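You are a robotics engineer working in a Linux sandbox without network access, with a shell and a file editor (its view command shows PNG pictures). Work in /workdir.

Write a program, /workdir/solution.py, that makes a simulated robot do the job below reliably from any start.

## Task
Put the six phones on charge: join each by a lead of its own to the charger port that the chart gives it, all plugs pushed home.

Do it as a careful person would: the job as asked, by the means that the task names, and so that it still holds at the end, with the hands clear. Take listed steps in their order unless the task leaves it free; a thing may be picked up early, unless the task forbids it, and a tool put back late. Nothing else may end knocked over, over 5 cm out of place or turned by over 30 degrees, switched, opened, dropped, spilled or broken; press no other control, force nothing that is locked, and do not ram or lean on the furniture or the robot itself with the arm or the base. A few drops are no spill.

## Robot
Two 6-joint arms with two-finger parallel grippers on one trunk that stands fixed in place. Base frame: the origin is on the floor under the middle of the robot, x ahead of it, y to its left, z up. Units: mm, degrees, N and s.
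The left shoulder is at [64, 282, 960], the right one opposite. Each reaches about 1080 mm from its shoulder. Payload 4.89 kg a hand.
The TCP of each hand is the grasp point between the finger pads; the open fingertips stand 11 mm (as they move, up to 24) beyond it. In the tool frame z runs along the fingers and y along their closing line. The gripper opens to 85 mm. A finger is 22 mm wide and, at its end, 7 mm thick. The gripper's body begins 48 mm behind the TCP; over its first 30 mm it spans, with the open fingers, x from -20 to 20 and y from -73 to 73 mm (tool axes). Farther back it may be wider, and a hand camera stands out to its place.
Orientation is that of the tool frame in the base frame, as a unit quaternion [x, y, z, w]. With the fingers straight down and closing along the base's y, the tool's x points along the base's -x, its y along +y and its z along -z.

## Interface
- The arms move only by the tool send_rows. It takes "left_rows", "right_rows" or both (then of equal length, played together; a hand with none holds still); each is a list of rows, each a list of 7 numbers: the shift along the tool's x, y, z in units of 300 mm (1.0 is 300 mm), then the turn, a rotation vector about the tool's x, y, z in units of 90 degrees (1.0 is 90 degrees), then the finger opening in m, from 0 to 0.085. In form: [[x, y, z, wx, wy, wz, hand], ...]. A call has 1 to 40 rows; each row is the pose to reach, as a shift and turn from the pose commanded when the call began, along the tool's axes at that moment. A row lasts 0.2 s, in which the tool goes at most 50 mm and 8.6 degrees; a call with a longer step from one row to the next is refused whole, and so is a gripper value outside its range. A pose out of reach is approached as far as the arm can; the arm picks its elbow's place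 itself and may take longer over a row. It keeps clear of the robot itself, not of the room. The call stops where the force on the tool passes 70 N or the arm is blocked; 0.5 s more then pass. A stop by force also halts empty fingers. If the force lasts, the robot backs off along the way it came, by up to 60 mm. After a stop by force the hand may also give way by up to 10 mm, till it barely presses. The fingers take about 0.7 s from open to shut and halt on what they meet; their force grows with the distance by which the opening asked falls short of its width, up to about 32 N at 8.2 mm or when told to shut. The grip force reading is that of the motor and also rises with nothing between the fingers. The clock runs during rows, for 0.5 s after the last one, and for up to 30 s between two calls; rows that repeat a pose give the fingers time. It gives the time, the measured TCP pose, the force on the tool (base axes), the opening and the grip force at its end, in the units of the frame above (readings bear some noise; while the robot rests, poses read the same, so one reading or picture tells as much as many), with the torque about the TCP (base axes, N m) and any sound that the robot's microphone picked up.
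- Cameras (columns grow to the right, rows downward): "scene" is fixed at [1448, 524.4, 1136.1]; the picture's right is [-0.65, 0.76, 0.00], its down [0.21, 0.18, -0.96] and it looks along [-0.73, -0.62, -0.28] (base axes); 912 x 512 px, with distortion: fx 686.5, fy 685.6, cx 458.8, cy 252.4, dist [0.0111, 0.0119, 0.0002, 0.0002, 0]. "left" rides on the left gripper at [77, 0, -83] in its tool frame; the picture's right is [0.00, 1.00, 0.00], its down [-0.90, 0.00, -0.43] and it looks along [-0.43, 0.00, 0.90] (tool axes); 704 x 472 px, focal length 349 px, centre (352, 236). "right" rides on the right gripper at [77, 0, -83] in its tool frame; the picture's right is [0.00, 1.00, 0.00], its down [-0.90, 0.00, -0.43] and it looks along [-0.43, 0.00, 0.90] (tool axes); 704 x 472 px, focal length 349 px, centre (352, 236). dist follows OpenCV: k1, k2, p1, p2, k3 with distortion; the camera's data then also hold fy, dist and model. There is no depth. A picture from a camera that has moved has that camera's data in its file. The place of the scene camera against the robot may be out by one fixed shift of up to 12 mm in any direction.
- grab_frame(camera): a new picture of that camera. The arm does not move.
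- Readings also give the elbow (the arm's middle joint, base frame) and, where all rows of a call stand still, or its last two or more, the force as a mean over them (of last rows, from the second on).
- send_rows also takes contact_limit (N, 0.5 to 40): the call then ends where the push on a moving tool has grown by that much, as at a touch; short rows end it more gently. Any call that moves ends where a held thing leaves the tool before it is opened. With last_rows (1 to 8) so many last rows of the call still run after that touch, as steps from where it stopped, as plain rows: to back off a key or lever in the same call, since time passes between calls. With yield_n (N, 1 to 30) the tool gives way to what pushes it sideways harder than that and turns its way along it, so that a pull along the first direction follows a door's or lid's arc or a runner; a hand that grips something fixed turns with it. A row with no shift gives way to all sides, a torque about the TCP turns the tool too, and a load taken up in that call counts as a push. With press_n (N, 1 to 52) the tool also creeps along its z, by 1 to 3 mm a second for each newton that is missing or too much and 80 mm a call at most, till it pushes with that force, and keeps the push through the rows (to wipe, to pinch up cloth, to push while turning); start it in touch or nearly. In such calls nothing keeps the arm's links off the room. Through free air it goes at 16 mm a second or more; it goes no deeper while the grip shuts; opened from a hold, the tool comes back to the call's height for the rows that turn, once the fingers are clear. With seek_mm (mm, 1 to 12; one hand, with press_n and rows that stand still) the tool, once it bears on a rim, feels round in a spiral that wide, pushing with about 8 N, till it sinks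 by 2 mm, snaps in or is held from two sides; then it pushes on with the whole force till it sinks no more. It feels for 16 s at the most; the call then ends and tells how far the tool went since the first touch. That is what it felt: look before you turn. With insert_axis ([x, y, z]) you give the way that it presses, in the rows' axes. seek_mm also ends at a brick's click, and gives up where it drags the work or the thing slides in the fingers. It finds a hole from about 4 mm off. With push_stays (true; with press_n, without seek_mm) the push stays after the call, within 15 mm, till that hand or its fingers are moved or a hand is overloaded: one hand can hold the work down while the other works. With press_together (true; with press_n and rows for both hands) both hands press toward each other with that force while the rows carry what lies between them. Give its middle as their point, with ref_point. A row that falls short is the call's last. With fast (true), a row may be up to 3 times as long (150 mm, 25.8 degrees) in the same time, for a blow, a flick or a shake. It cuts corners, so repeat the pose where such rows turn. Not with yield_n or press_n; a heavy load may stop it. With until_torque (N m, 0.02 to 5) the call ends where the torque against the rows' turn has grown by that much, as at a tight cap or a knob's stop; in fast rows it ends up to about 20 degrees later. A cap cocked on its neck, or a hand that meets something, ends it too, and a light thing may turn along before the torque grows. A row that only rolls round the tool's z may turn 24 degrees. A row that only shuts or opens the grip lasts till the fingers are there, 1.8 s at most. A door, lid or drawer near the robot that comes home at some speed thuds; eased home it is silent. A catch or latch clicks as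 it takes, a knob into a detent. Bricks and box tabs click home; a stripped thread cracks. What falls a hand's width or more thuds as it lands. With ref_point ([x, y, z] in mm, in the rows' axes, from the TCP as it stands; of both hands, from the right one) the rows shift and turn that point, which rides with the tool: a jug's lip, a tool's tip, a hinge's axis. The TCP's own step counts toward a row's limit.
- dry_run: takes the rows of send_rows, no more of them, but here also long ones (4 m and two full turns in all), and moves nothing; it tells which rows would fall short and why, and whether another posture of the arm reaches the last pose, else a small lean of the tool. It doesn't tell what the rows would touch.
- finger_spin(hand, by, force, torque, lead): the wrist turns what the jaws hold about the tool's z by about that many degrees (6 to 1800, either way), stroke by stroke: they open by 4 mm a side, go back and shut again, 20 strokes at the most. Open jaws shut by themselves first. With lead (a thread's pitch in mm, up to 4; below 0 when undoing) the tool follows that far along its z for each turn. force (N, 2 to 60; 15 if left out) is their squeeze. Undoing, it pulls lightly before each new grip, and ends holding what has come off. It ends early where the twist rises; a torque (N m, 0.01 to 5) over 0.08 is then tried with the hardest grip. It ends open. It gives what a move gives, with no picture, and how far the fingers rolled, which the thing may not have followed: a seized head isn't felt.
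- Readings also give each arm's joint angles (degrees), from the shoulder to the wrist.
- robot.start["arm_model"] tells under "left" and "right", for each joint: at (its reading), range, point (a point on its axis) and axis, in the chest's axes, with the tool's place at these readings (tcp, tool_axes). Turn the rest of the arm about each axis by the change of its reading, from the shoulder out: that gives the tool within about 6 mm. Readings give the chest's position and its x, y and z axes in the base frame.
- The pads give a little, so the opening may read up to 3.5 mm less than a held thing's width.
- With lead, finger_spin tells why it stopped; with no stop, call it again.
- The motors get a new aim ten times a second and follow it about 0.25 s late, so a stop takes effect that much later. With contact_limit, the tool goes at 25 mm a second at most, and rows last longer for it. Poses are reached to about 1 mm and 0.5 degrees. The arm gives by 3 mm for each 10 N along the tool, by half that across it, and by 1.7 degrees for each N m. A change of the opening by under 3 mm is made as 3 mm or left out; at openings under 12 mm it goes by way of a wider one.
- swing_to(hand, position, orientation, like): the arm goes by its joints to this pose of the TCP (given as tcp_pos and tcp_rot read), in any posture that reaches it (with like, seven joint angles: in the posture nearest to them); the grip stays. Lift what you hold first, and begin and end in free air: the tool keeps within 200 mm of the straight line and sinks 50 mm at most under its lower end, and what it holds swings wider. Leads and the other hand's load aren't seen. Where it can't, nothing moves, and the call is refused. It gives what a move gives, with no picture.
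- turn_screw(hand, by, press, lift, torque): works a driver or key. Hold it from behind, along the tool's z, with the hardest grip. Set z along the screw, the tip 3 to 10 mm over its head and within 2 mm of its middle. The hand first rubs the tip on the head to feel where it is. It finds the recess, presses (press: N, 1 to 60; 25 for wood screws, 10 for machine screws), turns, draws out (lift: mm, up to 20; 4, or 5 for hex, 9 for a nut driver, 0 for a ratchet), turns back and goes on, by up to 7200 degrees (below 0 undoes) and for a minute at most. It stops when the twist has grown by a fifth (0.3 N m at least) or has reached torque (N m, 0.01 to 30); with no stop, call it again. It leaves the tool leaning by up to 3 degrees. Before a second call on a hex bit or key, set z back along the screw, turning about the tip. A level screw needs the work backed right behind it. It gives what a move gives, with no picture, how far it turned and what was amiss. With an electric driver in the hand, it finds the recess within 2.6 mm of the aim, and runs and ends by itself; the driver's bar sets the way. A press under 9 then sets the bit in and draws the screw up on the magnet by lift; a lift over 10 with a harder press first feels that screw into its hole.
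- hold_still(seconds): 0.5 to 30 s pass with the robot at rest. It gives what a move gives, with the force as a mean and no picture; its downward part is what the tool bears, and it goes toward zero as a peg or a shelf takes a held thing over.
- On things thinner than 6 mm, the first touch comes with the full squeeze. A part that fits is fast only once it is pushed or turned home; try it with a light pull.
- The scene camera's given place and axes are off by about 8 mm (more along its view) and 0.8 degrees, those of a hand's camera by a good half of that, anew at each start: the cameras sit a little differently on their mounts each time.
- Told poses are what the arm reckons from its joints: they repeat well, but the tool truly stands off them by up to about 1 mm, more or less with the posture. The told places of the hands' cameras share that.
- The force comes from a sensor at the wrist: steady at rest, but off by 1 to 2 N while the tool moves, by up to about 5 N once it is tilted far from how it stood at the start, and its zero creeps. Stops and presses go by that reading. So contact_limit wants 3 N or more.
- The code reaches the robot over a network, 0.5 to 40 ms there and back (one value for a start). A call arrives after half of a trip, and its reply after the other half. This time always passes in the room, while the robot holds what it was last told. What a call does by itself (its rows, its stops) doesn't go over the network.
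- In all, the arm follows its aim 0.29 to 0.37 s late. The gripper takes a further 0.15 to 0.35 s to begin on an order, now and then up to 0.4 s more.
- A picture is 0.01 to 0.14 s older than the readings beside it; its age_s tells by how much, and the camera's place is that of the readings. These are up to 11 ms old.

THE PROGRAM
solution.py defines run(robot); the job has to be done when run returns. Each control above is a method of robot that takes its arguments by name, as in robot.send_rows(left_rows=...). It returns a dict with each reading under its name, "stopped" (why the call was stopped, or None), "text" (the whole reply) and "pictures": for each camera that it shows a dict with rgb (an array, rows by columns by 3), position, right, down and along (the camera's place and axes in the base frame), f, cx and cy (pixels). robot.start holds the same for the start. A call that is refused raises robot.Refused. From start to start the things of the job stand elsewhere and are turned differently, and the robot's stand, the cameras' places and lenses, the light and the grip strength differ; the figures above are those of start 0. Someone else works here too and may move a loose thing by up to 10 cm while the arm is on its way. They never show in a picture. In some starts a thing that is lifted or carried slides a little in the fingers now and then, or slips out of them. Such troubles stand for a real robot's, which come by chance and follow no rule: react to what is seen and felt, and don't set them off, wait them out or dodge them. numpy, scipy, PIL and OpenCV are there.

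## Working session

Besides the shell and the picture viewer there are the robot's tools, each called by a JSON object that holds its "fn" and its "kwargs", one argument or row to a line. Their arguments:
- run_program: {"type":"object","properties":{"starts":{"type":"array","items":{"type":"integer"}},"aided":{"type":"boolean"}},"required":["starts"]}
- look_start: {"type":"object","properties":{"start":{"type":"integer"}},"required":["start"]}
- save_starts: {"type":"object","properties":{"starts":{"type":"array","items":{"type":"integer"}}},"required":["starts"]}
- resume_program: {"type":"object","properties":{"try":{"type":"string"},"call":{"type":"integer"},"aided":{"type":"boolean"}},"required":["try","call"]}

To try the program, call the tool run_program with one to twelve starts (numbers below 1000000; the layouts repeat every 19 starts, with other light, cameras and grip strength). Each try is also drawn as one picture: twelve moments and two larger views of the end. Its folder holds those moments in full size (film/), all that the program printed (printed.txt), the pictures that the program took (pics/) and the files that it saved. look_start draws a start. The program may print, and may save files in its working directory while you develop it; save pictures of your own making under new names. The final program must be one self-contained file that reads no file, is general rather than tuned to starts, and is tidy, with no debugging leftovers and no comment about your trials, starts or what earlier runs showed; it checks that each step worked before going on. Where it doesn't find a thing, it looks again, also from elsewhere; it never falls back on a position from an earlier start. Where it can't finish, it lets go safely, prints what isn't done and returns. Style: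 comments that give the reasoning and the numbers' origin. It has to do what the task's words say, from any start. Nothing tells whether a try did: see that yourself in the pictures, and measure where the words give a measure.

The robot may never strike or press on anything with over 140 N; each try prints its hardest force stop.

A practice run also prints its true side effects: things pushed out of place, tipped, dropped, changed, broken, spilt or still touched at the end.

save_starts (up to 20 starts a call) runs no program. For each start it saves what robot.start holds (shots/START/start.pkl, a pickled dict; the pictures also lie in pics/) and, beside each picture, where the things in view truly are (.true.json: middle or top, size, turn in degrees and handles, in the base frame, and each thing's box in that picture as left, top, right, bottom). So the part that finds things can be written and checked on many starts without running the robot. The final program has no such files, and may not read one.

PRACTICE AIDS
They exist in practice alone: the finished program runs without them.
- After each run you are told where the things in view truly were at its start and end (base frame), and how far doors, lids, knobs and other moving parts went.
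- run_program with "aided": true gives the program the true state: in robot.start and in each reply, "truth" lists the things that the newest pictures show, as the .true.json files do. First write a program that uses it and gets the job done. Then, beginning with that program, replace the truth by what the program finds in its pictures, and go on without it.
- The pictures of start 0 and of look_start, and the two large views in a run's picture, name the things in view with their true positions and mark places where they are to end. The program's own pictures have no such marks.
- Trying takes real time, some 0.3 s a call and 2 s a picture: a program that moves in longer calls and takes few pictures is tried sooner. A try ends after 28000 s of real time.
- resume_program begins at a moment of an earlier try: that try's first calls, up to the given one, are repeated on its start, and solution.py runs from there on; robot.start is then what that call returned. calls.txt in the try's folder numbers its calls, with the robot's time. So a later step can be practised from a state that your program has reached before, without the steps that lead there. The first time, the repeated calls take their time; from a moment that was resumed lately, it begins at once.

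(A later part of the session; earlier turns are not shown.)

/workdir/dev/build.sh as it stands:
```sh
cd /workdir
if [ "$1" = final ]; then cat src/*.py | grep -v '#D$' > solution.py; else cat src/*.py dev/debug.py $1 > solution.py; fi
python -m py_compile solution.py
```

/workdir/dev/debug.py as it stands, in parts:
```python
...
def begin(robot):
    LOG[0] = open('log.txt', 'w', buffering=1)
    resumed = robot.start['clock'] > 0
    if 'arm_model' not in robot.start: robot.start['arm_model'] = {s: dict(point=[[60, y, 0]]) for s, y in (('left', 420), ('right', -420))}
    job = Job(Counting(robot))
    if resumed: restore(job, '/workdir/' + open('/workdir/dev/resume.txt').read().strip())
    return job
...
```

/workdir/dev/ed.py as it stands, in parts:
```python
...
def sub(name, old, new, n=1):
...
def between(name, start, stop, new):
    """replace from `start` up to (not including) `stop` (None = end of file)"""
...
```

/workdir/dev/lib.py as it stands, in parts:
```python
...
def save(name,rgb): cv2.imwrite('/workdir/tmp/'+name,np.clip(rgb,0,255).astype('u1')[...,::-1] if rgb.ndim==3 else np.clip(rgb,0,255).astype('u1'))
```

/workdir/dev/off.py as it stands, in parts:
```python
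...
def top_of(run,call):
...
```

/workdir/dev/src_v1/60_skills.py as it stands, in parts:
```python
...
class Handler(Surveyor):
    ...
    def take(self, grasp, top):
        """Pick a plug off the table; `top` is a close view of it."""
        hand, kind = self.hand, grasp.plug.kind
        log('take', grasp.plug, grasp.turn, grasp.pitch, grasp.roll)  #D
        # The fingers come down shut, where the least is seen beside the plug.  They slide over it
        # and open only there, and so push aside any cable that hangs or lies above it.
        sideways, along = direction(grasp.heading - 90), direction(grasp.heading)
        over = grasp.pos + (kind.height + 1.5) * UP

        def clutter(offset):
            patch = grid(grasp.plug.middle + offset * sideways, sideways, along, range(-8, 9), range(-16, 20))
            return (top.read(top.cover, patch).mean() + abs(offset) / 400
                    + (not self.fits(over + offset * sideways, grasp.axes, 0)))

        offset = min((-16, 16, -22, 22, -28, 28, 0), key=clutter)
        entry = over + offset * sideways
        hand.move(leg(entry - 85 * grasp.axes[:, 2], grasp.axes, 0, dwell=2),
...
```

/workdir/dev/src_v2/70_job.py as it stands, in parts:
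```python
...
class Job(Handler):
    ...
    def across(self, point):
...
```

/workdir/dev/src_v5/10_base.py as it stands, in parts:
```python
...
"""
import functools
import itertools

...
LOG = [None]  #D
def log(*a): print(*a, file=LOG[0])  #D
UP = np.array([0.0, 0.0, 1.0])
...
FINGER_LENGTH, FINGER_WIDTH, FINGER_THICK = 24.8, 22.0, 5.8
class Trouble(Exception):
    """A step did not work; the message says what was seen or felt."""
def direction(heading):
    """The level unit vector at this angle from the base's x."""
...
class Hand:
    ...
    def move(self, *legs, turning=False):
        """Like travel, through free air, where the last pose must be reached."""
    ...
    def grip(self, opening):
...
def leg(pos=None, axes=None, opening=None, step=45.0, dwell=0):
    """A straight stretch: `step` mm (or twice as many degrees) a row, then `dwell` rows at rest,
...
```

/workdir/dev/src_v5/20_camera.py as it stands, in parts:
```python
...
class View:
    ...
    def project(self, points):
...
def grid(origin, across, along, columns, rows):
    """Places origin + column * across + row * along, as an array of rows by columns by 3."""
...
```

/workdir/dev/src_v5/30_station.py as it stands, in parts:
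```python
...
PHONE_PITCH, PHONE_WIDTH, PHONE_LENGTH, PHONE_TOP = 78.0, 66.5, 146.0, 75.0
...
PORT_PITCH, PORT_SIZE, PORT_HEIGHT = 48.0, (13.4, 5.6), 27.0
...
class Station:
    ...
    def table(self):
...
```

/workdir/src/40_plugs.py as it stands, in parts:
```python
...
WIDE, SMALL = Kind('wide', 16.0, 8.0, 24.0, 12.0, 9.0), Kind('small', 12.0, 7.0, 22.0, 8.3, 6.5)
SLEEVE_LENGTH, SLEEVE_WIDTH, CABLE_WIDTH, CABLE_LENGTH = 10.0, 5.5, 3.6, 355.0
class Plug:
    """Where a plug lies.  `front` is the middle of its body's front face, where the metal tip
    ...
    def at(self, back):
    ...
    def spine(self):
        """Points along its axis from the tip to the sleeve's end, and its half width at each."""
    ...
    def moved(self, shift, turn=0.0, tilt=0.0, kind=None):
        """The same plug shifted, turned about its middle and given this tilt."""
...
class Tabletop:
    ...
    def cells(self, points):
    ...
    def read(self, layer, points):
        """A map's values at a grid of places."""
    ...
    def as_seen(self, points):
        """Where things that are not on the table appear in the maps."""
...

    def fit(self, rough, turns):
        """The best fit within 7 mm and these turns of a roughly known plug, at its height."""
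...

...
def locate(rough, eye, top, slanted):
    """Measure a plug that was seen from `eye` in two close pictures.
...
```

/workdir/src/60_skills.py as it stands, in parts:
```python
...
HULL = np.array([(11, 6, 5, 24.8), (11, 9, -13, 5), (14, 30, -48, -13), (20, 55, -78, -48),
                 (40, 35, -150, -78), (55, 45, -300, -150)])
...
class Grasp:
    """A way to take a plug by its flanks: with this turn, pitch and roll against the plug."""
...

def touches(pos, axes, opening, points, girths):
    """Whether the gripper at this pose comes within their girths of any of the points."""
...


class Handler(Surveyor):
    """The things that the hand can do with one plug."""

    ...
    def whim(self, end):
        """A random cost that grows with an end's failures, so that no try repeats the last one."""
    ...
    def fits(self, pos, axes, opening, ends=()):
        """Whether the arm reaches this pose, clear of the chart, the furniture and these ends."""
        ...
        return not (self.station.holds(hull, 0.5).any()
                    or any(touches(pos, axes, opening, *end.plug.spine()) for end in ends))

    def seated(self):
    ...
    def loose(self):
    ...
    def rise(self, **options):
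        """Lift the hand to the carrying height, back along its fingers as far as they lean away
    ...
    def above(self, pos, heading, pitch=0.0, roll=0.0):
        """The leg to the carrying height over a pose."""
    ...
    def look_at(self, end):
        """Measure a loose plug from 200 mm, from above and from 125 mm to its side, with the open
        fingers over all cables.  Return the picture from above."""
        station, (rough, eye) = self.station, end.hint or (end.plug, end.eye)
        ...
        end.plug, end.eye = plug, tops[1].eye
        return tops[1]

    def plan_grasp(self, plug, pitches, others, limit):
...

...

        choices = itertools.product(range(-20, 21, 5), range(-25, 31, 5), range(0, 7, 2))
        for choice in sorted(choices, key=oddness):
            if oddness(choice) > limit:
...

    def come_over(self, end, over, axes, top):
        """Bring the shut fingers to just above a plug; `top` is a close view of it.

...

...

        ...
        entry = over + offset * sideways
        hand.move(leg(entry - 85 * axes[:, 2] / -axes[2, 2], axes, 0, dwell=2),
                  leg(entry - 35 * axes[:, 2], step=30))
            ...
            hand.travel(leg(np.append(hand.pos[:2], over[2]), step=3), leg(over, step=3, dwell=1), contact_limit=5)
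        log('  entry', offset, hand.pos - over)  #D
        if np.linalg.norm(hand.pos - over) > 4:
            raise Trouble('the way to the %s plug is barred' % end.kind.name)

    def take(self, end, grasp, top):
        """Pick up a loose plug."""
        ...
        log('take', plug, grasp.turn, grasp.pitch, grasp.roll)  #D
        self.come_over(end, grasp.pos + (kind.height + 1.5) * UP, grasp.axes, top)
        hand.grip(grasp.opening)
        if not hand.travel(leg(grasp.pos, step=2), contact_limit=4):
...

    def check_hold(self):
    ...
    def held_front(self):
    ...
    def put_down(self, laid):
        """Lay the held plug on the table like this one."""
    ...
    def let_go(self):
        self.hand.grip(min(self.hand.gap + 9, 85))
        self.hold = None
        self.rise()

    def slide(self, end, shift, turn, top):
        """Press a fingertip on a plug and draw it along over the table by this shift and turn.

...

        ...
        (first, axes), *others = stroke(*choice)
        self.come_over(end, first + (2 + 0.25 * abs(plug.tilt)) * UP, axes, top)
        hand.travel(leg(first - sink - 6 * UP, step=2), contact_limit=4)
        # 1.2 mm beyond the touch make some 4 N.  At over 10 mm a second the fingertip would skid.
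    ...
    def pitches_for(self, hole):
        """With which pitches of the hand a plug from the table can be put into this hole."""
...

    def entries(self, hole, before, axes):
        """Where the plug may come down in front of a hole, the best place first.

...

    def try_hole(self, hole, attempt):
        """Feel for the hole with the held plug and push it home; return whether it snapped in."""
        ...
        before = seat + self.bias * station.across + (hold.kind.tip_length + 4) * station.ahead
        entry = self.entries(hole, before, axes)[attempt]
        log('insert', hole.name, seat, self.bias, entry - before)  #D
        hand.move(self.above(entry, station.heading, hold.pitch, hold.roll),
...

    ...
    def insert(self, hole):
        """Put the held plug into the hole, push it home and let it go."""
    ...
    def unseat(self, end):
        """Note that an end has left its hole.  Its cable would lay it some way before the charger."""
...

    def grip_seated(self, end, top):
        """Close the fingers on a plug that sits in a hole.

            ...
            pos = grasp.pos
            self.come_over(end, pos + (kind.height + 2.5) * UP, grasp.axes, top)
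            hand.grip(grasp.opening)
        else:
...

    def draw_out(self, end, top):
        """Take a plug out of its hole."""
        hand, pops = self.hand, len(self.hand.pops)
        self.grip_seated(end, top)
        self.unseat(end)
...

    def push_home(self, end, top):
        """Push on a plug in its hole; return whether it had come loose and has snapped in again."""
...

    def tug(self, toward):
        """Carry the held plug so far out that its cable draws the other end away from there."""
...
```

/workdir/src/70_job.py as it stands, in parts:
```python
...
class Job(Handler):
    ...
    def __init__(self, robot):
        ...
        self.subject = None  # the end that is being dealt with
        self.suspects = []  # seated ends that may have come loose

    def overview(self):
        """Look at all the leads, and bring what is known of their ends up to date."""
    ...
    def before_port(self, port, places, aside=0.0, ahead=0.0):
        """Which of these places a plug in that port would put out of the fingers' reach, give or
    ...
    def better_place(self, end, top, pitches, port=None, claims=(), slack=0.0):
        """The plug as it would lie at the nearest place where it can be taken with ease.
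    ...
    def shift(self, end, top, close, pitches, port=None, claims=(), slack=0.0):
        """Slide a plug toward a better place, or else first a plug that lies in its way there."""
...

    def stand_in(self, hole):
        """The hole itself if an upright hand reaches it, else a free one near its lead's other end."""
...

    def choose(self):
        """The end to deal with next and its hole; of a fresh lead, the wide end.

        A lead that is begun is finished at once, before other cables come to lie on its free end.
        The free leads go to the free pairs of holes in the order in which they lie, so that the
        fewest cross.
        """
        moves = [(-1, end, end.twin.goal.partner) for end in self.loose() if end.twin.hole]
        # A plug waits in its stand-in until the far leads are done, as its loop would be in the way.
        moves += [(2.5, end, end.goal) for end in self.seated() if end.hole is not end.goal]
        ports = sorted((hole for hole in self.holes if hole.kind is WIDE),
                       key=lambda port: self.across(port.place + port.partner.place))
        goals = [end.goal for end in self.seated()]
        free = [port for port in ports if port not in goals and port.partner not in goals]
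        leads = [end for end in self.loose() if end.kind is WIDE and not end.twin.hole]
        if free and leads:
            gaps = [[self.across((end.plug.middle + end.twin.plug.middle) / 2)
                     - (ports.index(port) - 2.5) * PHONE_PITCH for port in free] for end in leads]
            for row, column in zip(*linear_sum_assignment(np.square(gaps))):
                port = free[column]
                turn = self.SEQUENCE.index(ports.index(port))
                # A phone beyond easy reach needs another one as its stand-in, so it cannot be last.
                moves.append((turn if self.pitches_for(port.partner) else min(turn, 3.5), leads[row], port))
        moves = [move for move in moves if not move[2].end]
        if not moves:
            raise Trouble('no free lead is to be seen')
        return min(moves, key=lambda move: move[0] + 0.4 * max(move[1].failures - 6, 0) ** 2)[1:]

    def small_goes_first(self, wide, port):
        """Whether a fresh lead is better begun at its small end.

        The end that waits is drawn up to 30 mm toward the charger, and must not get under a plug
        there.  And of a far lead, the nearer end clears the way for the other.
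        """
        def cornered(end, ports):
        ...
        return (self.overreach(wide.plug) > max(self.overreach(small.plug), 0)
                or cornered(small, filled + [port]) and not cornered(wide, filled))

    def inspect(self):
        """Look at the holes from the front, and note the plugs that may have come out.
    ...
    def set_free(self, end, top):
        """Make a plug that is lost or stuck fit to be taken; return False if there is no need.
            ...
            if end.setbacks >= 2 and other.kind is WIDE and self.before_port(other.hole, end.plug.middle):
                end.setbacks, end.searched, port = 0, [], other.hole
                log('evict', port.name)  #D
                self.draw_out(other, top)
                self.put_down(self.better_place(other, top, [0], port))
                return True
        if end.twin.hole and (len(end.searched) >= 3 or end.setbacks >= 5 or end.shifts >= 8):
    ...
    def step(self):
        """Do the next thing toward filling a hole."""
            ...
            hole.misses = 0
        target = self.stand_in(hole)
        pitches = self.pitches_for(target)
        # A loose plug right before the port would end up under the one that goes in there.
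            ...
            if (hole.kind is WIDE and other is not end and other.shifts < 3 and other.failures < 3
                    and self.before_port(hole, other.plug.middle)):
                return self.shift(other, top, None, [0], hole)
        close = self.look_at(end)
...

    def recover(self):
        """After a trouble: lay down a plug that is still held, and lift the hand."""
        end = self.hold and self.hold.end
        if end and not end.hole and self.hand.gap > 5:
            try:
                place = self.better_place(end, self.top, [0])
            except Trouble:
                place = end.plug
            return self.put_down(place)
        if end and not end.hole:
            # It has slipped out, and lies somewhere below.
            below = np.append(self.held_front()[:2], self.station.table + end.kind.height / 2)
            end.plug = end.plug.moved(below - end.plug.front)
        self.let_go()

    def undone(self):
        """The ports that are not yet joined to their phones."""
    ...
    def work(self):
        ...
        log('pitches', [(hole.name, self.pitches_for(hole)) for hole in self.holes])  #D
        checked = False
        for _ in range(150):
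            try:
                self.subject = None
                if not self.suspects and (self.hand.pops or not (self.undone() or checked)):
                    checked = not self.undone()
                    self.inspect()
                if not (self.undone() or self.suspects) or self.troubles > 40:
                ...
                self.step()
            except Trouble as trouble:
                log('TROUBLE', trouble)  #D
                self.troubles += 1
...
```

View /workdir/tmp/m.png

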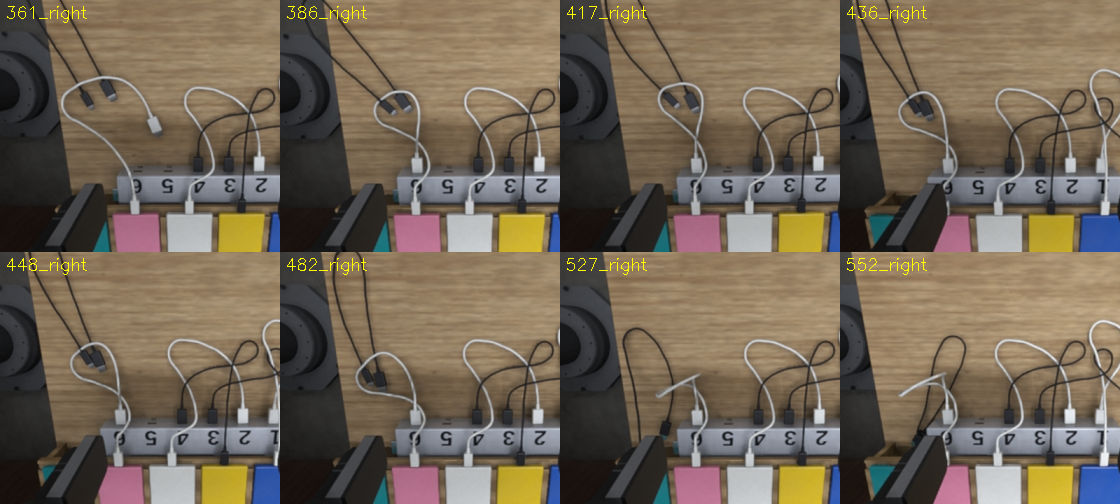

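```bash
cd /workdir && for s in 0 3 6 10; do python dev/s.py 032_start$s 0 | cut -c1-75 | grep -E 'port2|phone3|port4|phone4|port6|phone2|port5|phone1|port3' | head -14; echo; done
```

```text
S21[23] ww(851,-29,97 q0.70)>port2[25][27] q0.72 take0,0,0 e16 ins[36] [-0.
S40[42][44][46] sw(816,-38,99 q0.69)>phone3[48][50] q0.73 other 0.67 take0,
S86[88][90][92] wb(936,-40,91 q0.63)>port3[94][96] q0.69 take-5,15,2 e-22 i
S249[251][253][255] wb(762,-9,88 q0.58)>port4[257][259] q0.63 z745.6 t8.0 t
S265[267][269][271] ?wb(762,-8,92 q0.63 z745.6 t8.0)>port4[273][275] q0.26 
S276[278][280][282] ?wb(762,-8,92 q0.63 z745.6 t8.0)>port4[284][286] q0.39 
S288[290][292][294] ?sb(754,29,82 q0.63)>phone4[296][298] q0.27 z748.3 t26.
S300[302][304][306] ?wb(762,-8,92 q0.63 z745.6 t8.0)>port4[308][310] q0.26 
S311[313][315][317] ?sb(754,29,82 q0.63)>phone4[319][321] q0.46 lying sb(76
S323[325][327][329] ?wb(762,-8,92 q0.63 z745.6 t8.0)>port4[331][333] q0.40 
S335[337][339][341] ?sb(754,29,82 q0.63)>phone4[343][345] q0.39 lying sb(73
S347[349][351][353] ?wb(762,-8,92 q0.63 z745.6 t8.0)>port4[355][357] q0.26 

S21[23] ww(845,6,88 q0.68)>port2[25][27] q0.69 take0,0,0 e22 ins[36] [-0.2 
S40[42][44][46] sw(807,3,71 q0.69)>phone3[48][50] q0.73 take0,0,0 e16 ins[5
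S82[84] wb(945,-8,98 q0.67)>port3[86][88] q0.69 take-10,25,4 e-22[96] befor
S253[255] wb(772,-20,99 q0.70)>port4[257][259] q0.68 z744.2 t-5.2 take0,0,0
S276[278] sb(735,-27,90 q0.68)>phone4[280][282] q0.74 take0,0,0 e16 ins[291
S295[297] sw(661,-9,95 q0.69)>phone2[299][301] q0.70 other 0.67 take0,0,0 e
S314[316][318][320] ww(701,-7,110 q0.64)>port6[322][324] q0.71 take0,0,0 e-
S337[339][341][343] wb(653,32,123 q0.58)>port5[345][347] q0.63 shift wb(652
S352[354][356][358] wb(659,43,116 q0.59)>port5[360][362] q0.62 lying wb(659
S367[369][371][373] wb(669,32,114 q0.67)>port5[375][377] q0.69 take0,0,0 e2
S385[387][389][391] ?wb(668,32,113 q0.69)>port5[393][395] q-0.08 z756.9 t-1
S397[399][401][403] ?wb(668,32,113 q0.69)>port5[405][407] q0.54 lying wb(64
S413[415][417][419] ?wb(595,-42,105 q0.54)>port5[421][423] q0.56 lying wb(6
S429[431][433][435] ?sb(637,35,133 q0.64)>phone1[437][439] q0.54 lying sb(5

S21[23][25][27] ww(838,-34,86 q0.73)>port2[29][31] q0.70 take0,0,0 e22 ins[
S44[46][48][50] sw(798,-36,57 q0.75)>phone3[52][54] q0.72 take0,0,0 e16 ins
S90[92][94][96] wb(950,-76,82 q0.69)>port3[98][100] q0.71 take0,15,2 e-22 i
S251[253] sb(745,-88,94 q0.65)>phone4[255][257] q0.74 take0,0,0 e-16 ins[26
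S270[272] wb(776,-95,18 q0.66)>port4[274][276] q0.73 z745.8 t6.6 take10,-5,
S293[295] ww(713,-29,105 q0.76)>port6[297][299] q0.72 take0,0,0 e22 ins[308
S312[314][316][318] sw(665,-73,109 q0.68)>phone2[320][322] q0.70 take0,0,0 
S328[330] sw(658,-86,72 q0.68)>phone2[332][334] q0.73 take20,0,0 e-16 ins[3
S347[349] wb(637,30,88 q0.64)>port5[351][353] q0.58 lying wb(637,29,90 q0.6
S371[373] sb(593,-3,27 q0.72)>phone1[375][377] q0.73 take10,0,0 e16 ins[386

S21[23][25][27] ww(845,5,95 q0.73)>port2[29][31] q0.73 take0,0,0 e-16 ins[4
S44[46][48][50] sw(807,-2,75 q0.73)>phone3[52][54] q0.74 take0,0,0 e16 ins[
S94[96][98][100] wb(926,-33,128 q0.69)>port3[102][104] q0.72 take0,-5,6 e-1
S312[314][316][318] wb(774,-28,99 q0.69)>port4[320][322] q0.66 take0,0,0 e2
S335[337][339][341] sb(736,-33,99 q0.67)>phone4[343][345] q0.73 take0,0,0 e
S358[360][362][364] ww(718,5,28 q0.72)>port6[366][368] q0.72 z745.2 t10.8 t
S385[387][389][391] sw(673,28,35 q0.75)>phone2[393][395] q0.74 take5,0,0 e1
S415[417][419][421] wb(615,-81,90 q0.68)>port5[423][425] q0.72 take0,-5,6 e
S442[444][446][448] sb(579,-84,58 q0.69)>phone1[450][452] q0.75 take0,0,2 e
```

```bash
cd /workdir && python dev/p.py 032_start0 23 42 65 251 032_start3 23 42 255 278 032_start6 23 46 253 295 349 032_start10 23 46 314 360 387 417 444 -c 4 -s 0.75 --crop 100 50 560 340
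```

```text
(no output)
```

View /workdir/tmp/m.png

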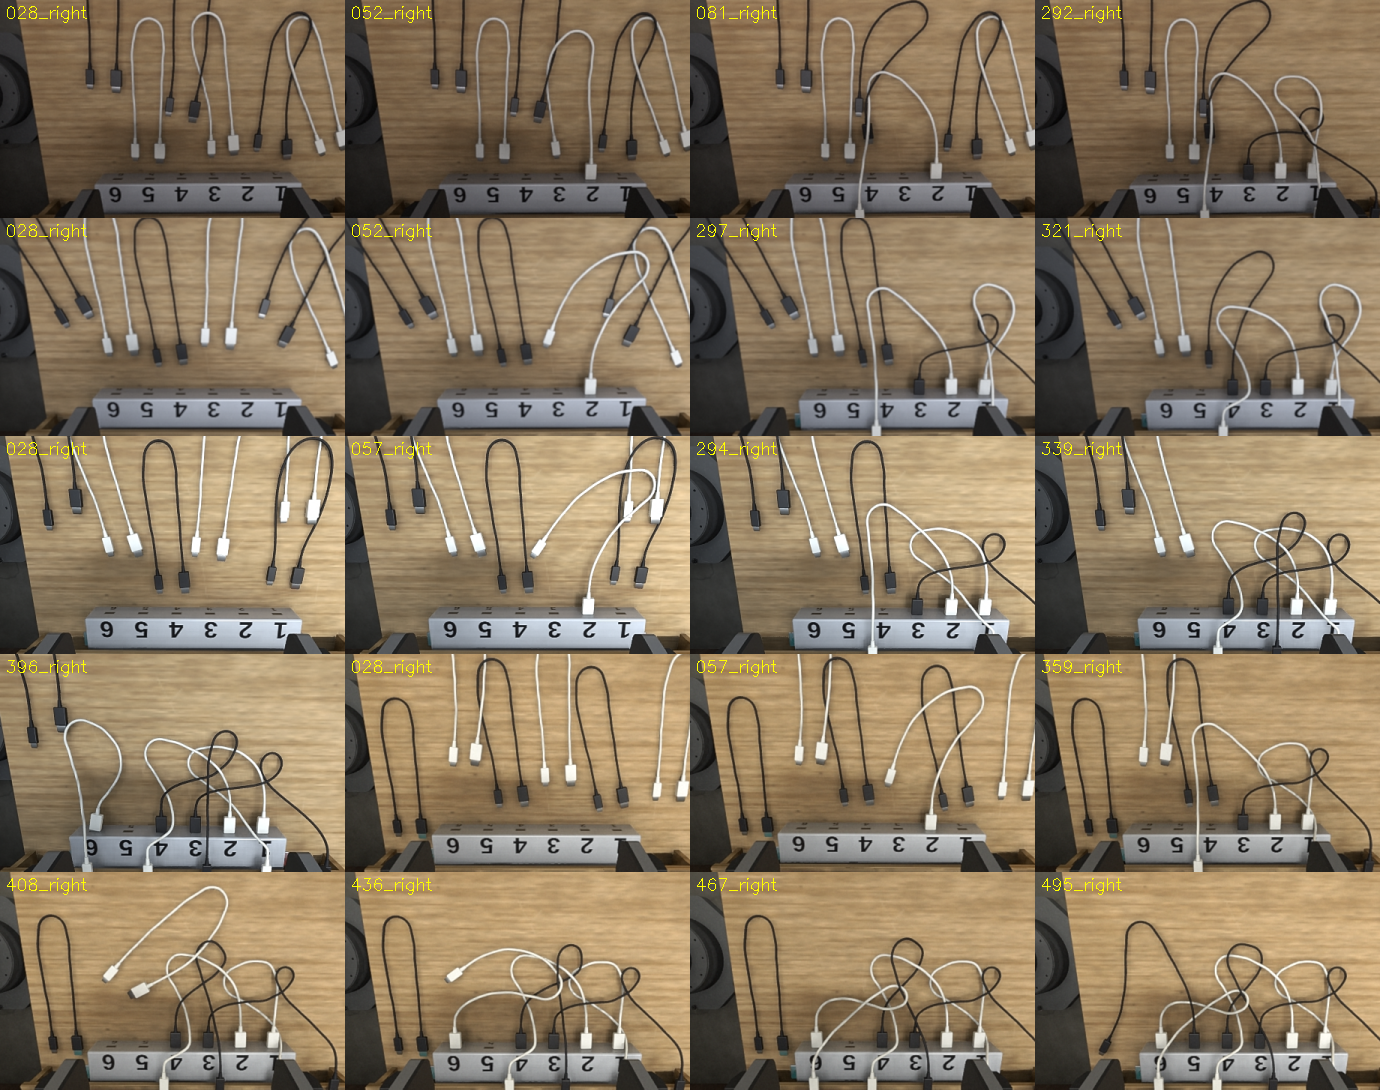

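```bash
cd /workdir && python dev/s.py 032_start6 290 350 | cut -c1-400; sed -n '/-- state 312/,/-- state 347/p' runs/032_start6/log.txt | cut -c1-170 | grep -v overlay | grep -v single; python dev/p.py 032_start6 314 322 330 334 349 -c 3 -s 0.9 --crop 130 80 560 420
```

```text
S293[295] ww(713,-29,105 q0.76)>port6[297][299] q0.72 take0,0,0 e22 ins[308] [-0.4 -0.1 -0.3] 90.0 90 t9.9 OK [-0.8 -0.8 -0.6]
S312[314][316][318] sw(665,-73,109 q0.68)>phone2[320][322] q0.70 take0,0,0 e-16 TROUBLE something lies beside the small plug
S328[330] sw(658,-86,72 q0.68)>phone2[332][334] q0.73 take20,0,0 e-16 ins[343] [-0.6 -3. -0.8] 90.0 90 t4.3 OK [-1.4 2.4 -0.2]
S347[349] wb(637,30,88 q0.64)>port5[351][353] q0.58 lying wb(637,29,90 q0.61) take0,0,0 e-22[362] level -70 0 0 1.0 ins[367] t8.6 OK [-1. 0.4 0.2]
-- state 312
    r 8 aim [ 761.2  -32.6 1030.4] at [ 761.5  -34.1 1030.7] F [0.4 0.9 0.5] gap 85.0 t 601.8  
  picture 314
    r 5 aim [ 591.2  -37.4 1000.4] at [ 591.3  -36.5 1000.6] F [ 0.7  1.8 -0.3] gap 85.0 t 606.7  
  picture 316
    r 7 aim [851.2 -57.7 990.4] at [851.  -57.4 989.7] F [ 0.1 -0.1  0.4] gap 85.0 t 608.8  
  picture 318
overview [sw(665,-73,109 q0.68), wb(637,30,87 q0.61), sb(595,5,89 q0.75)]
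===== sw(665,-73,109 q0.68) for phone 2 in the rack
    r 9 aim [539.9 -73.1 856.4] at [539.1 -71.4 857.2] F [ 0.3 -0.7  0.8] gap 85.0 t 613.6  
  picture 320
    r 4 aim [664.9 -73.3 856.4] at [665.2 -74.1 856.1] F [-0.1 -0.4  0.8] gap 85.0 t 615.2  
  picture 322
close sw(664,-73,108 q0.70)
   truth small white plug [-0.1 -0.9 -0.9] 109.0 tilt 0
take sw(664,-73,108 q0.70) 0 0 0
    r 7 aim [647.9 -75.3 809.1] at [648.5 -75.7 808.8] F [0.4 0.  0.4] gap 0.0 t 618.3  
    r 13 aim [663.1 -70.2 774.1] at [662.4 -70.5 773.9] F [0.6 0.  0.4] gap 0.0 t 621.5  
  entry -16 [-0.7 -0.3 -0.2]
    r 1 aim [662.9 -70.3 774. ] at [663.4 -70.3 773.9] F [ 0.4 -0.1  0.5] gap 19.9 t 622.9  
    r 5 aim [663.1 -70.2 765.6] at [663.5 -70.4 771.6] F [0.1 0.2 1.8] gap 19.9 t 624.3 stopped in row 5 (right hand): the force on the tool changed by as muc 
TROUBLE something lies beside the small plug
    r 1 aim [663.5 -70.4 771.6] at [662.4 -70.6 771.6] F [-0.1 -0.5  0.8] gap 28.9 t 625.6  
    r 5 aim [662.3 -70.6 857.2] at [662.2 -70.6 857.2] F [0.  0.1 0. ] gap 28.9 t 627.2  
-- state 328
    r 9 aim [ 806.2  -32.6 1030.4] at [ 807.1  -32.3 1029.8] F [0.5 0.3 0.6] gap 84.6 t 629.6  
  picture 330
overview [sw(658,-86,72 q0.68), wb(636,30,88 q0.74), sb(595,5,88 q0.73)]
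===== sw(658,-86,72 q0.68) for phone 2 in the rack
    r 9 aim [532.8 -86.3 856.4] at [532.3 -85.1 857.4] F [ 0.7 -0.1  0.4] gap 84.6 t 635.4  
  picture 332
    r 4 aim [657.8 -86.4 856.4] at [658.1 -87.2 855.5] F [0.1 0.  0.9] gap 84.6 t 637.0  
  picture 334
close sw(658,-87,73 q0.73)
   truth small white plug [-1.4  0.  -0.9] 73.0 tilt 0
take sw(658,-87,73 q0.73) 20 0 0
    r 5 aim [642.9 -79.3 809.1] at [643.2 -79.2 809.2] F [0.2 0.6 0.2] gap 0.0 t 639.8  
    r 14 aim [658.2 -83.9 774.1] at [657.7 -83.6 774.1] F [ 0.  -0.3  0.9] gap 0.0 t 643.2  
  entry -16 [-0.5  0.3  0. ]
    r 1 aim [658.  -83.8 774.1] at [656.5 -83.8 773.4] F [-2.8 -1.  -0.1] gap 29.2 t 644.6  
    r 4 aim [658.2 -83.9 765.6] at [659.3 -82.9 767. ] F [-2.7  0.5  1.6] gap 29.6 t 646.1  
    r 1 aim [659.3 -82.9 767. ] at [660.  -84.  766.5] F [0.5 0.5 2.1] gap 12.1 t 647.9  
hold [-13.8  -0.   22.6] 12.1
    r 5 aim [659.7 -84.  857.2] at [660.  -83.8 856.9] F [ 0.5  0.2 -0.1] gap 12.1 t 652.1  
insert phone 2 in the rack [ 679.3 -161.7  832.1] -1.149923254423085 [0. 3. 0.]
    r 4 aim [ 678.2 -148.2  852.1] at [ 678.7 -148.5  852. ] F [ 0.4 -0.4  0.7] gap 12.1 t 653.6  
    r 7 aim [ 678.2 -151.2  832.1] at [ 678.5 -150.9  831.4] F [ 0.5 -0.1  0.1] gap 12.1 t 655.6  
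  picture 343
   in hand  [-0.6 -3.  -0.8] 90.0 90 [805.0, 812.0]
    r 10 aim [ 678.3 -151.1  831.9] at [ 677.7 -160.1  832.4] F [ 3.1 23.2  0.1] gap 12.1 t 658.2  ['heard: snap']
  try 0 0 depth 4.3 True
    r 4 aim [ 677.7 -160.1  832.4] at [ 677.9 -159.3  831.9] F [ 1.3 -2.7  0.4] gap 12.1 t 659.6  
SEATED phone 2 in the rack (0, 0) off [-1.4  2.4 -0.2] F [ 1.3 -2.7  0.4]
    r 1 aim [ 677.9 -159.3  831.9] at [ 677.7 -158.   832. ] F [0.2 0.5 0. ] gap 20.7 t 660.7  
    r 3 aim [ 677.7 -158.   857.2] at [ 677.5 -158.4  856.4] F [ 0.1 -0.2  0.6] gap 20.7 t 661.9  
-- state 347
```

View /workdir/tmp/m.png

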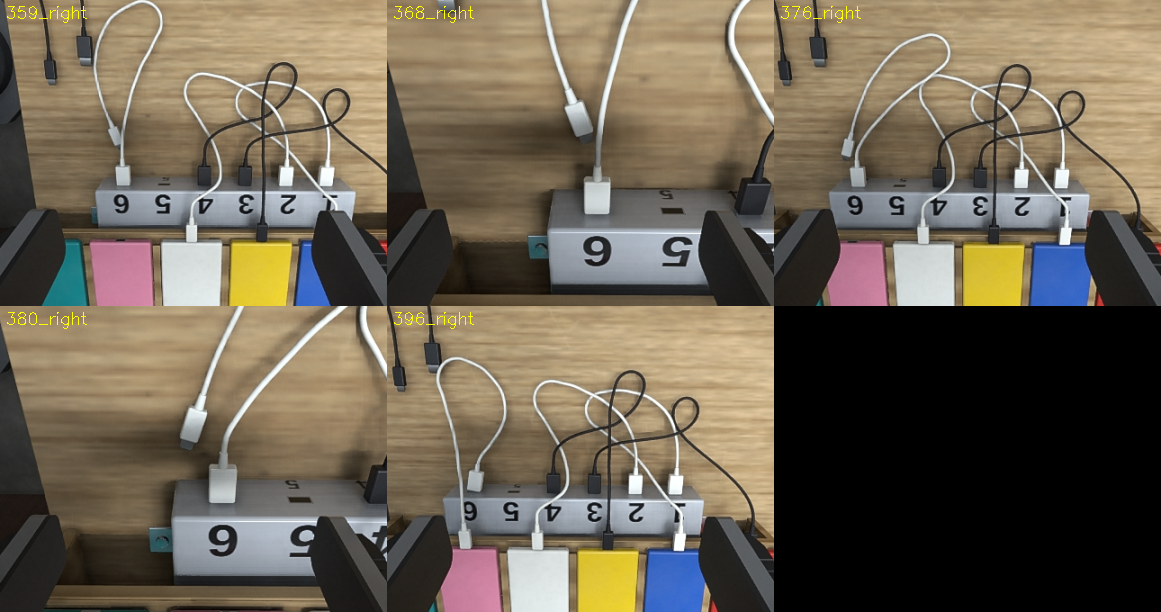

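```bash
cd /workdir && cp -r src dev/src_v6
cat > tmp/e1.py <<'EOF'
import sys; sys.path.insert(0,'/workdir/dev')
from ed import *
between(K,'def touches(','class Handler','''def touches(pos, axes, opening, end):
    """Whether the gripper at this pose would touch that end.  A sideways push of only 3 N levers
    a plug out of its seat, so one in a hole is given 3 mm more room."""
    points, girths = end.plug.spine()
    x, y, z = ((points - pos) @ axes).T[..., None]
    width, depth, back, front = HULL.T
    room = 3.0 if end.hole else 0.0
    girths = girths[:, None] + room
    return ((abs(x) < width + 1 + room) & (abs(y) < depth + opening / 2 + girths)
            & (z > back) & (z < front + girths)).any()


def overlap(plug, other):
    """Whether two plugs overlap as seen from above."""
    (points, girths), (other_points, other_girths) = plug.spine(), other.spine()
    apart = np.linalg.norm(points[:, None, :2] - other_points[:, :2], axis=2)
    return (apart < girths[:, None] + other_girths).any()


''')
sub(K,"or any(touches(pos, axes, opening, *end.plug.spine()) for end in ends))","or any(touches(pos, axes, opening, end) for end in ends))")
sub(K,'''        choices = itertools.product(range(-20, 21, 5), range(-25, 31, 5), range(0, 7, 2))
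''','''        if any(other.hole and overlap(plug, other.plug) for other in others):
            return None
        choices = itertools.product(range(-20, 21, 5), range(-25, 31, 5), range(0, 7, 2))
''')
sub(K,"fingers over all cables.  Return the picture from above.","fingers over all cables.  Return both pictures.")
sub(K,"        return tops[1]\n","        return tops\n")
between(K,'    def come_over(','        hand.move(leg(entry - 85','''    def way_in(self, end, over, axes, tops):
        """How far beside a plug the shut fingers had best come down, to pass over it from there.

        So they push aside a cable that hangs above it.  But they must not land on one, nor sweep a
        low one before them, which would take the plug along.  A place in the air is taken to be
        filled if all the pictures show the same colour there.
        """
        plug, sideways = end.plug, direction(end.plug.heading - 90)
        offsets = np.arange(-40, 41)
        tips = over + axes @ [0, 0, FINGER_LENGTH]
        layers = [grid(tips + height * UP, sideways, direction(plug.heading), offsets, range(-16, 17, 2))
                  for height in range(-1, 80, 2)]
        filled = np.min([top.read(top.without(plug), top.as_seen(np.concatenate(layers))) for top in tops], 0)
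        filled = filled.max(2).reshape(len(layers), -1, len(offsets))

        def risk(offset):
            landing = filled[:, :, abs(offsets - offset) < 9].max((0, 2)).mean()
            swept = filled[:6, :, abs(offsets - offset / 2) < abs(offset) / 2 + 9].max((0, 2)).mean()
            return (landing + 0.7 * swept + abs(offset) / 200 + 0.2 * self.whim(end)
                    + 2 * (not self.fits(over + offset * sideways, axes, 0, self.seated() if offset else ())))

        log('  risks', np.array([risk(offset) for offset in range(-30, 31, 6)]) * 10)  #D
        return min(range(-30, 31, 6), key=risk) * sideways

    def come_over(self, end, over, axes, aside):
        """Bring the shut fingers down by so much `aside` of a plug, and then to just above it."""
        hand, entry = self.hand, over + aside
''')
sub(K,"        log('  entry', offset, hand.pos - over)  #D\n","        log('  entry', '%.0f' % self.across(self.station.origin + aside), hand.pos - over)  #D\n")
sub(K,"    def take(self, end, grasp, top):","    def take(self, end, grasp, tops):")
sub(K,"        self.come_over(end, grasp.pos + (kind.height + 1.5) * UP, grasp.axes, top)\n",
"""        over = grasp.pos + (kind.height + 1.5) * UP
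        self.come_over(end, over, grasp.axes, self.way_in(end, over, grasp.axes, tops))
""")
sub(K,'''        self.hand.grip(min(self.hand.gap + 9, 85))
''','''        if not self.hand.opening:
            self.hand.grip(self.hand.gap + 9)
''')
sub(K,"    def slide(self, end, shift, turn, top):","    def slide(self, end, shift, turn, tops):")
sub(K,"        self.come_over(end, first + (2 + 0.25 * abs(plug.tilt)) * UP, axes, top)\n",
"""        over = first + (2 + 0.25 * abs(plug.tilt)) * UP
        self.come_over(end, over, axes, self.way_in(end, over, axes, tops))
""")
between(K,'    def entries(','    def try_hole','''    def sidesteps(self, hole, end):
        """How far across from a hole the hand may come down with or for this end, the best first.

        Coming straight down, it cannot drive a cable before it.  But it passes beside one that
        hangs from a phone above, and then nudges it away: on the outside of that cable's bend, or
        if it is the end's own cable, on the inside, as it would get a twist otherwise.
        """
        for other in self.seated():
            apart = self.across(other.hole.place) - self.across(hole.place)
            if abs(apart) < 24 and other.hole.place[2] > hole.place[2] + 10:
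                outside = self.across(other.hole.place) - self.across(other.twin.plug.middle)
                side = np.copysign(28, -outside if other is end.twin else outside)
                return [apart + side, apart - side, 0]
        return [0, 20, -20]

''')
sub(K,"        entry = self.entries(hole, before, axes)[attempt]\n",
"""        entry = sorted((before + offset * station.across + 3 * station.ahead
                        for offset in self.sidesteps(hole, hold.end)),
                       key=lambda place: not self.fits(place, axes, hole.kind.width + 4, self.seated()))[attempt]
""")
sub(K,"    def grip_seated(self, end, top):","    def grip_seated(self, end):")
sub(K,"            self.come_over(end, pos + (kind.height + 2.5) * UP, grasp.axes, top)\n",
"""            aside = self.sidesteps(end.hole, end)[end.failures % 3] * station.across
            self.come_over(end, pos + (kind.height + 2.5) * UP, grasp.axes, aside)
""")
sub(K,"    def draw_out(self, end, top):","    def draw_out(self, end):")
sub(K,"    def push_home(self, end, top):","    def push_home(self, end):")
sub(K,"self.grip_seated(end, top)","self.grip_seated(end)",2)
sub(P,'''    def fit(self, rough, turns):''','''    def without(self, plug):
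        """The map of colours, with this plug and the start of its cable wiped from it."""
        side, kind = direction(plug.heading - 90), plug.kind
        wiped = self.colours * self.seen[..., None]
        for first, last, width in ((-kind.tip_length, kind.length, kind.width),
                                   (kind.length, kind.length + SLEEVE_LENGTH, SLEEVE_WIDTH)):
            corners = np.array([plug.at(back) + across * (width / 2 + 1.5) * side + up * kind.height / 2 * UP
                                for back in (first - 1.5, last + 1.5) for across in (-1, 1) for up in (-1, 1)])
            cv2.fillConvexPoly(wiped, cv2.convexHull(self.cells(self.as_seen(corners)).round().astype(np.int32)), 0)
        return wiped

    def fit(self, rough, turns):''')
EOF
python tmp/e1.py && cat dev/lib.py && grep -n "top" src/70_job.py | head -50
```

```text
import glob,json,os,sys
exec(''.join(open(f).read() for f in sorted(glob.glob('/workdir/src/*.py'))))
def load(f,mount):
    f=f[:-4] if f.endswith('.png') else f
    c=json.load(open(f+'.json'));c['rgb']=cv2.imread(f+'.png')[...,::-1].copy();v=View(c,mount);v.name=f;return v
def save(name,rgb): cv2.imwrite('/workdir/tmp/'+name,np.clip(rgb,0,255).astype('u1')[...,::-1] if rgb.ndim==3 else np.clip(rgb,0,255).astype('u1'))
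17:        self.top = None  # the last overview
25:        top = self.top = Tabletop(self.look_around(stands[:1])[0], self.station)
27:        seated = [top.as_seen(end.plug.at(back)) for end in self.seated() for back in (6, 18, 30)]
28:        sources = {plug: top for plug in top.plugs()
31:            overlay = Overlay([top] + [Tabletop(view, self.station) for view in self.look_around(stands[1:])])
38:        self.adopt(top, self.follow(distinct(sources), sources))
40:        return top
74:    def adopt(self, top, plugs):
86:            for link, other in zip(top.links(one.cable_end, one.heading, one.white, small), small)]
92:                one, other = End(wide[row], top.eye), End(small[column], top.eye)
116:    def better_place(self, end, top, pitches, port=None, claims=(), slack=0.0):
125:        clutter = np.where(top.on_table > 0, top.cover, 1).astype(np.float32)
126:        cv2.line(clutter, *top.cells(plug.at(np.array([[-8], [55]]))).round().astype(int).tolist(),
127:                 0, int(22 / top.STEP))
128:        clutter = cv2.blur(clutter, (int(40 / top.STEP), int(36 / top.STEP)))
130:        costs = distances + 200 * top.read(clutter, places[None])[0] + 1000 * (distances < 15)
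159:    def shift(self, end, top, close, pitches, port=None, claims=(), slack=0.0):
161:        goal = self.better_place(end, top, pitches, port, claims, slack)
169:            return self.shift(other, top, None, [0], port, claims)
251:    def set_free(self, end, top):
261:                self.draw_out(other, top)
262:                self.put_down(self.better_place(other, top, [0], port))
266:            self.draw_out(end.twin, top)
275:        top = self.overview()
278:            if end.hole and self.push_home(end, top):
284:            self.draw_out(end, top)
289:                return self.shift(end, top, None, [0], slack=30)
294:        if self.set_free(end, top):
305:                return self.shift(other, top, None, [0], hole)
310:            return self.shift(end, top, close, pitches)
321:                place = self.better_place(end, self.top, [0])
365:        print('Stopped:', trouble)
```

```bash
cd /workdir && cat > tmp/e2.py <<'EOF'
import sys; sys.path.insert(0,'/workdir/dev')
from ed import *
between(K,'    def draw_out(','    def tug(','''    def draw_out(self, end):
        """Take a plug out of its hole; return whether it sat fast, as a pop tells."""
        hand, pops = self.hand, len(self.hand.pops)
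        self.grip_seated(end)
        self.unseat(end)
        hand.move(leg(hand.pos + 22 * self.station.ahead, step=3, dwell=1))
        self.hold.rough = len(hand.pops) == pops
        del hand.pops[pops:pops + 1]
        self.check_hold()
        self.rise(contact_limit=6)
        return not self.hold.rough

''')
sub(J,"        self.suspects = []  # seated ends that may have come loose\n","        self.suspects = []  # seated ends of which one has come loose, the likeliest first\n")
between(J,'    def stand_in(','    def choose(','''    def stand_in(self, end, hole):
        """The hole that an end goes into first, on its way to this one; None if it finds no room.

        An upright hand has to reach it.  And the cable from a port must not come to lie along its
        lead's small plug, so in that case the wide plug waits in the next port.
        """
        spares = [other for other in self.holes
                  if other.kind is hole.kind and not other.end and self.pitches_for(other)]
        if hole not in spares:
            return min(spares, key=lambda other: np.linalg.norm(other.place - hole.partner.place), default=None)
        if end.kind is SMALL or end.twin.hole:
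            return hole
        side = np.sign(self.across(end.plug.middle) - self.across(end.twin.plug.middle))
        spares = [other for other in spares if np.linalg.norm(other.place - hole.place) < 1.5 * PORT_PITCH
                  and side * (self.across(other.place) - self.across(end.twin.plug.middle)) > 30]
        in_line = self.before_port(hole, end.twin.plug.middle, 9, np.inf)
        return spares[0] if in_line and spares else hole

''')
between(J,'    def choose(','    def small_goes_first(','''    def choose(self):
        """The end to deal with next and its hole; of a fresh lead, the wide end.

        A lead that is begun is finished at once, before other cables come to lie on its free end.
        The free leads go to the free pairs of holes in the order in which they lie, so that the
        fewest cross.
        """
        ports = sorted((hole for hole in self.holes if hole.kind is WIDE),
                       key=lambda port: self.across(port.place + port.partner.place))

        def turn(hole):
            """A phone beyond easy reach needs another one as its stand-in, so it cannot be late."""
            port = hole if hole.kind is WIDE else hole.partner
            usual = self.SEQUENCE.index(ports.index(port))
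            return usual if self.pitches_for(port.partner) else min(usual, 2.4)

        moves = [(turn(end.twin.goal) / 10 - 1, end, end.twin.goal.partner)
                 for end in self.loose() if end.twin.hole]
        # A plug stays in its stand-in until the far leads are done, as its loop would be in the way.
        moves += [(2.5, end, end.goal) for end in self.seated() if end.hole is not end.goal]
        goals = [end.goal for end in self.seated()]
        free = [port for port in ports if port not in goals and port.partner not in goals]
        leads = [end for end in self.loose() if end.kind is WIDE and not end.twin.hole]
        if free and leads:
            gaps = [[self.across((end.plug.middle + end.twin.plug.middle) / 2)
                     - (ports.index(port) - 2.5) * PHONE_PITCH for port in free] for end in leads]
            moves += [(turn(free[column]), leads[row], free[column])
                      for row, column in zip(*linear_sum_assignment(np.square(gaps)))]
        moves = [move for move in moves if not move[2].end]
        if not moves:
            raise Trouble('no free lead is to be seen')
        return min(moves, key=lambda move: move[0] + 0.4 * max(move[1].failures - 6, 0) ** 2)[1:]

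''')
sub(J,"or cornered(small, filled + [port]) and not cornered(wide, filled))","or cornered(small, filled + [self.stand_in(wide, port) or port]) and not cornered(wide, filled))")
between(J,'    def inspect(','    def set_free(','''    def check_seat(self):
        """After a pop, find the plug that has come loose: put in the likeliest afresh."""
        end = self.subject = self.suspects[0]
        hole = end.hole
        if not (hole and self.draw_out(end)):
            self.suspects.clear()
        del self.suspects[:1]
        if hole:
            self.insert(hole)

    def evict(self, end, top):
        """Take a plug out of its hole for the time being, and lay it on the table."""
        hole = end.hole
        log('evict', hole.name)  #D
        self.draw_out(end)
        self.put_down(self.better_place(end, top, [0], hole if end.kind is WIDE else None))

''')
sub(J,'''                end.setbacks, end.searched, port = 0, [], other.hole
                log('evict', port.name)  #D
                self.draw_out(other, top)
                self.put_down(self.better_place(other, top, [0], port))
''','''                end.setbacks, end.searched = 0, []
                self.evict(other, top)
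''')
sub(J,"self.draw_out(end.twin, top)","self.draw_out(end.twin)")
sub(J,'''        top = self.overview()
        if self.suspects:
            end = self.suspects.pop(0)
            if end.hole and self.push_home(end, top):
                self.suspects.clear()
            return
''','''        if self.hand.pops and not self.suspects:
            # Most often it was pulled out by its own cable, or else by one that the hand caught.
            place = self.hand.pops.pop(0)
            self.suspects = sorted(self.seated(), key=lambda end: (
                end.twin is not self.subject, np.linalg.norm(end.plug.middle - place)))
        if self.suspects:
            return self.check_seat()
        self.subject = None
        top = self.overview()
''')
sub(J,"            self.draw_out(end, top)\n","            self.draw_out(end)\n")
sub(J,'''        target = self.stand_in(hole)
        pitches''','''        target = self.stand_in(end, hole)
        if not target:
            return self.evict(min((other for other in self.seated() if other.kind is hole.kind and self.pitches_for(other.hole)),
                                  key=lambda other: np.linalg.norm(other.hole.place - hole.partner.place)), top)
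        pitches''')
sub(J,'''                    and self.before_port(hole, other.plug.middle)):
                return self.shift(other, top, None, [0], hole)''','''                    and self.before_port(target, other.plug.middle)):
                return self.shift(other, top, None, [0], target)''')
between(J,'    def recover(','    def undone(','''    def recover(self):
        """After a trouble: lay down a plug that is still held, and lift the hand."""
        end = self.hold and self.hold.end
        if end and not end.hole:
            below = np.append(self.held_front()[:2], self.station.table + end.kind.height / 2)
            if self.hand.gap > 5:
                for place in (lambda: self.better_place(end, self.top, [0]), lambda: end.plug):
                    with contextlib.suppress(Trouble):
                        return self.put_down(place())
            # It has slipped out, and lies somewhere below.
            end.plug = end.plug.moved(below - end.plug.front)
        self.let_go()

''')
sub(B,"import functools\n","import contextlib\nimport functools\n")
between(J,'        checked = False\n','            except Trouble as trouble:\n                log','''        for _ in range(150):
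            if not (self.undone() or self.suspects or self.hand.pops) or self.troubles > 40:
                return
            try:
                self.step()
''')
EOF
python tmp/e2.py && sh dev/build.sh && cat > tmp/t1.py <<'EOF'
exec(open('/workdir/dev/off.py').read())
exec(open('/workdir/dev/t_top2.py').read().split('if __name__')[0]) if 0 else 0
import types
def way(run,pics,kind,white,x,y,h,z=744,tilt=0):
    tops=[top_of(run,c) for c in pics]; st=tops[0].station
    rough=Plug(kind,np.array([x,y,z*1.0]),h,white,0.); rough.front=rough.front-kind.length/2*rough.axis
    plug=locate(rough,tops[1].eye,tops[1],tops[0])
    g=Grasp(plug,0,0,0,st.table,[0]); over=g.pos+(kind.height+1.5)*UP
    me=types.SimpleNamespace(whim=lambda e:0,fits=lambda *a:True,seated=lambda:[])
    LOG[0]=sys.stdout; t=time.time(); a=Handler.way_in(me,types.SimpleNamespace(plug=plug),over,g.axes,tops); print(run,pics,plug,a.round(),'%.2f'%(time.time()-t)); LOG[0]=open('/dev/null','w')
    ims=[]
    for t in tops[::-1]:
        u,v=t.view.project(plug.middle).round().astype(int); im=t.view.rgb.copy()
        cv2.circle(im,tuple(int(q) for q in t.view.project(plug.middle+a)),3,(255,0,0),-1)
        ims.append(cv2.copyMakeBorder(im,100,100,100,100,0)[v+20:v+180,u:u+200])
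    return np.hstack(ims)
rows=[way('032_start0',(257,259),WIDE,False,762,-9,88),way('032_start3',(257,259),WIDE,False,772,-20,99),way('032_start3',(280,282),SMALL,False,735,-27,90),
way('032_start3',(322,324),WIDE,True,701,-7,110),way('032_start3',(345,347),WIDE,False,653,32,123),way('032_start3',(375,377),WIDE,False,669,32,114),
way('032_start6',(320,322),SMALL,True,664,-73,108),way('032_start6',(332,334),SMALL,True,658,-87,73),way('032_start10',(320,322),WIDE,False,774,-28,99),way('032_start6',(255,257),SMALL,False,745,-88,94),
way('032_start6',(351,353),WIDE,False,637,30,88),way('032_start3',(86,88),WIDE,False,945,-8,98)]
save('m.png',np.vstack([np.hstack(rows[i:i+3]) for i in range(0,12,3)]))
EOF
python tmp/t1.py
```

```text
  risks [13.7 14.2 13.9 10.6  7.7  4.5  5.1  3.8  2.1  2.   2.3]
032_start0 (257, 259) wb(762,-8,92 q0.66 z745.3 t6.9) [24.  1.  0.] 0.02
  risks [17.4  7.7  7.3  6.6  0.9  0.1  0.4  0.7  1.   1.3  1.6]
032_start3 (257, 259) wb(772,-20,99 q0.69) [0. 0. 0.] 0.02
  risks [ 8.7  8.1  3.   0.9  0.4  0.2  0.5  1.3  2.8  4.5 12.6]
032_start3 (280, 282) sb(735,-27,90 q0.75) [ 0. -0.  0.] 0.02
  risks [1.6 1.3 1.  0.7 0.5 0.2 0.6 0.7 1.  1.2 1.5]
032_start3 (322, 324) ww(701,-6,110 q0.78) [0. 0. 0.] 0.02
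  risks [15.5 15.4 16.7 13.3  9.6  1.6  6.  15.1 15.3 14.4 11.9]
032_start3 (345, 347) wb(652,32,123 q0.68) [0. 0. 0.] 0.02
  risks [15.9 14.8 14.5 10.7  2.2  0.5  4.2 17.6 17.9 18.2 14.1]
032_start3 (375, 377) wb(668,32,113 q0.73) [0. 0. 0.] 0.02
  risks [ 1.6  1.3  1.1  0.9  1.2  2.6  6.5 10.5 14.  10.8  7.7]
032_start6 (320, 322) sw(664,-73,109 q0.76) [-11.  -4.  -0.] 0.02
  risks [ 1.6  1.4  1.2  0.9  0.7  0.5  3.5 10.6 11.  11.5  6.2]
032_start6 (332, 334) sw(658,-87,73 q0.80) [ 0. -0.  0.] 0.02
  risks [15.7  6.4  6.5  6.1  1.1  0.1  0.7  1.   1.7  3.   3.8]
032_start10 (320, 322) wb(773,-27,99 q0.69 z744.3 t-6.2) [0. 0. 0.] 0.02
  risks [ 1.6  1.3  1.   1.   0.8  0.5  8.5  9.1  9.4 17.2 17.9]
032_start6 (255, 257) sb(745,-89,96 q0.76) [0. 0. 0.] 0.02
  risks [ 5.6  5.2  3.9  2.2  0.9  5.1 10.1 11.2 11.5  8.   7.8]
032_start6 (351, 353) wb(637,30,89 q0.66) [-6.  0. -0.] 0.02
  risks [ 1.5  1.2  0.9  0.6  0.3  0.   0.4  2.8  4.8  9.9 18. ]
032_start3 (86, 88) wb(945,-9,98 q0.70 z744.0 t4.3) [0. 0. 0.] 0.02
```

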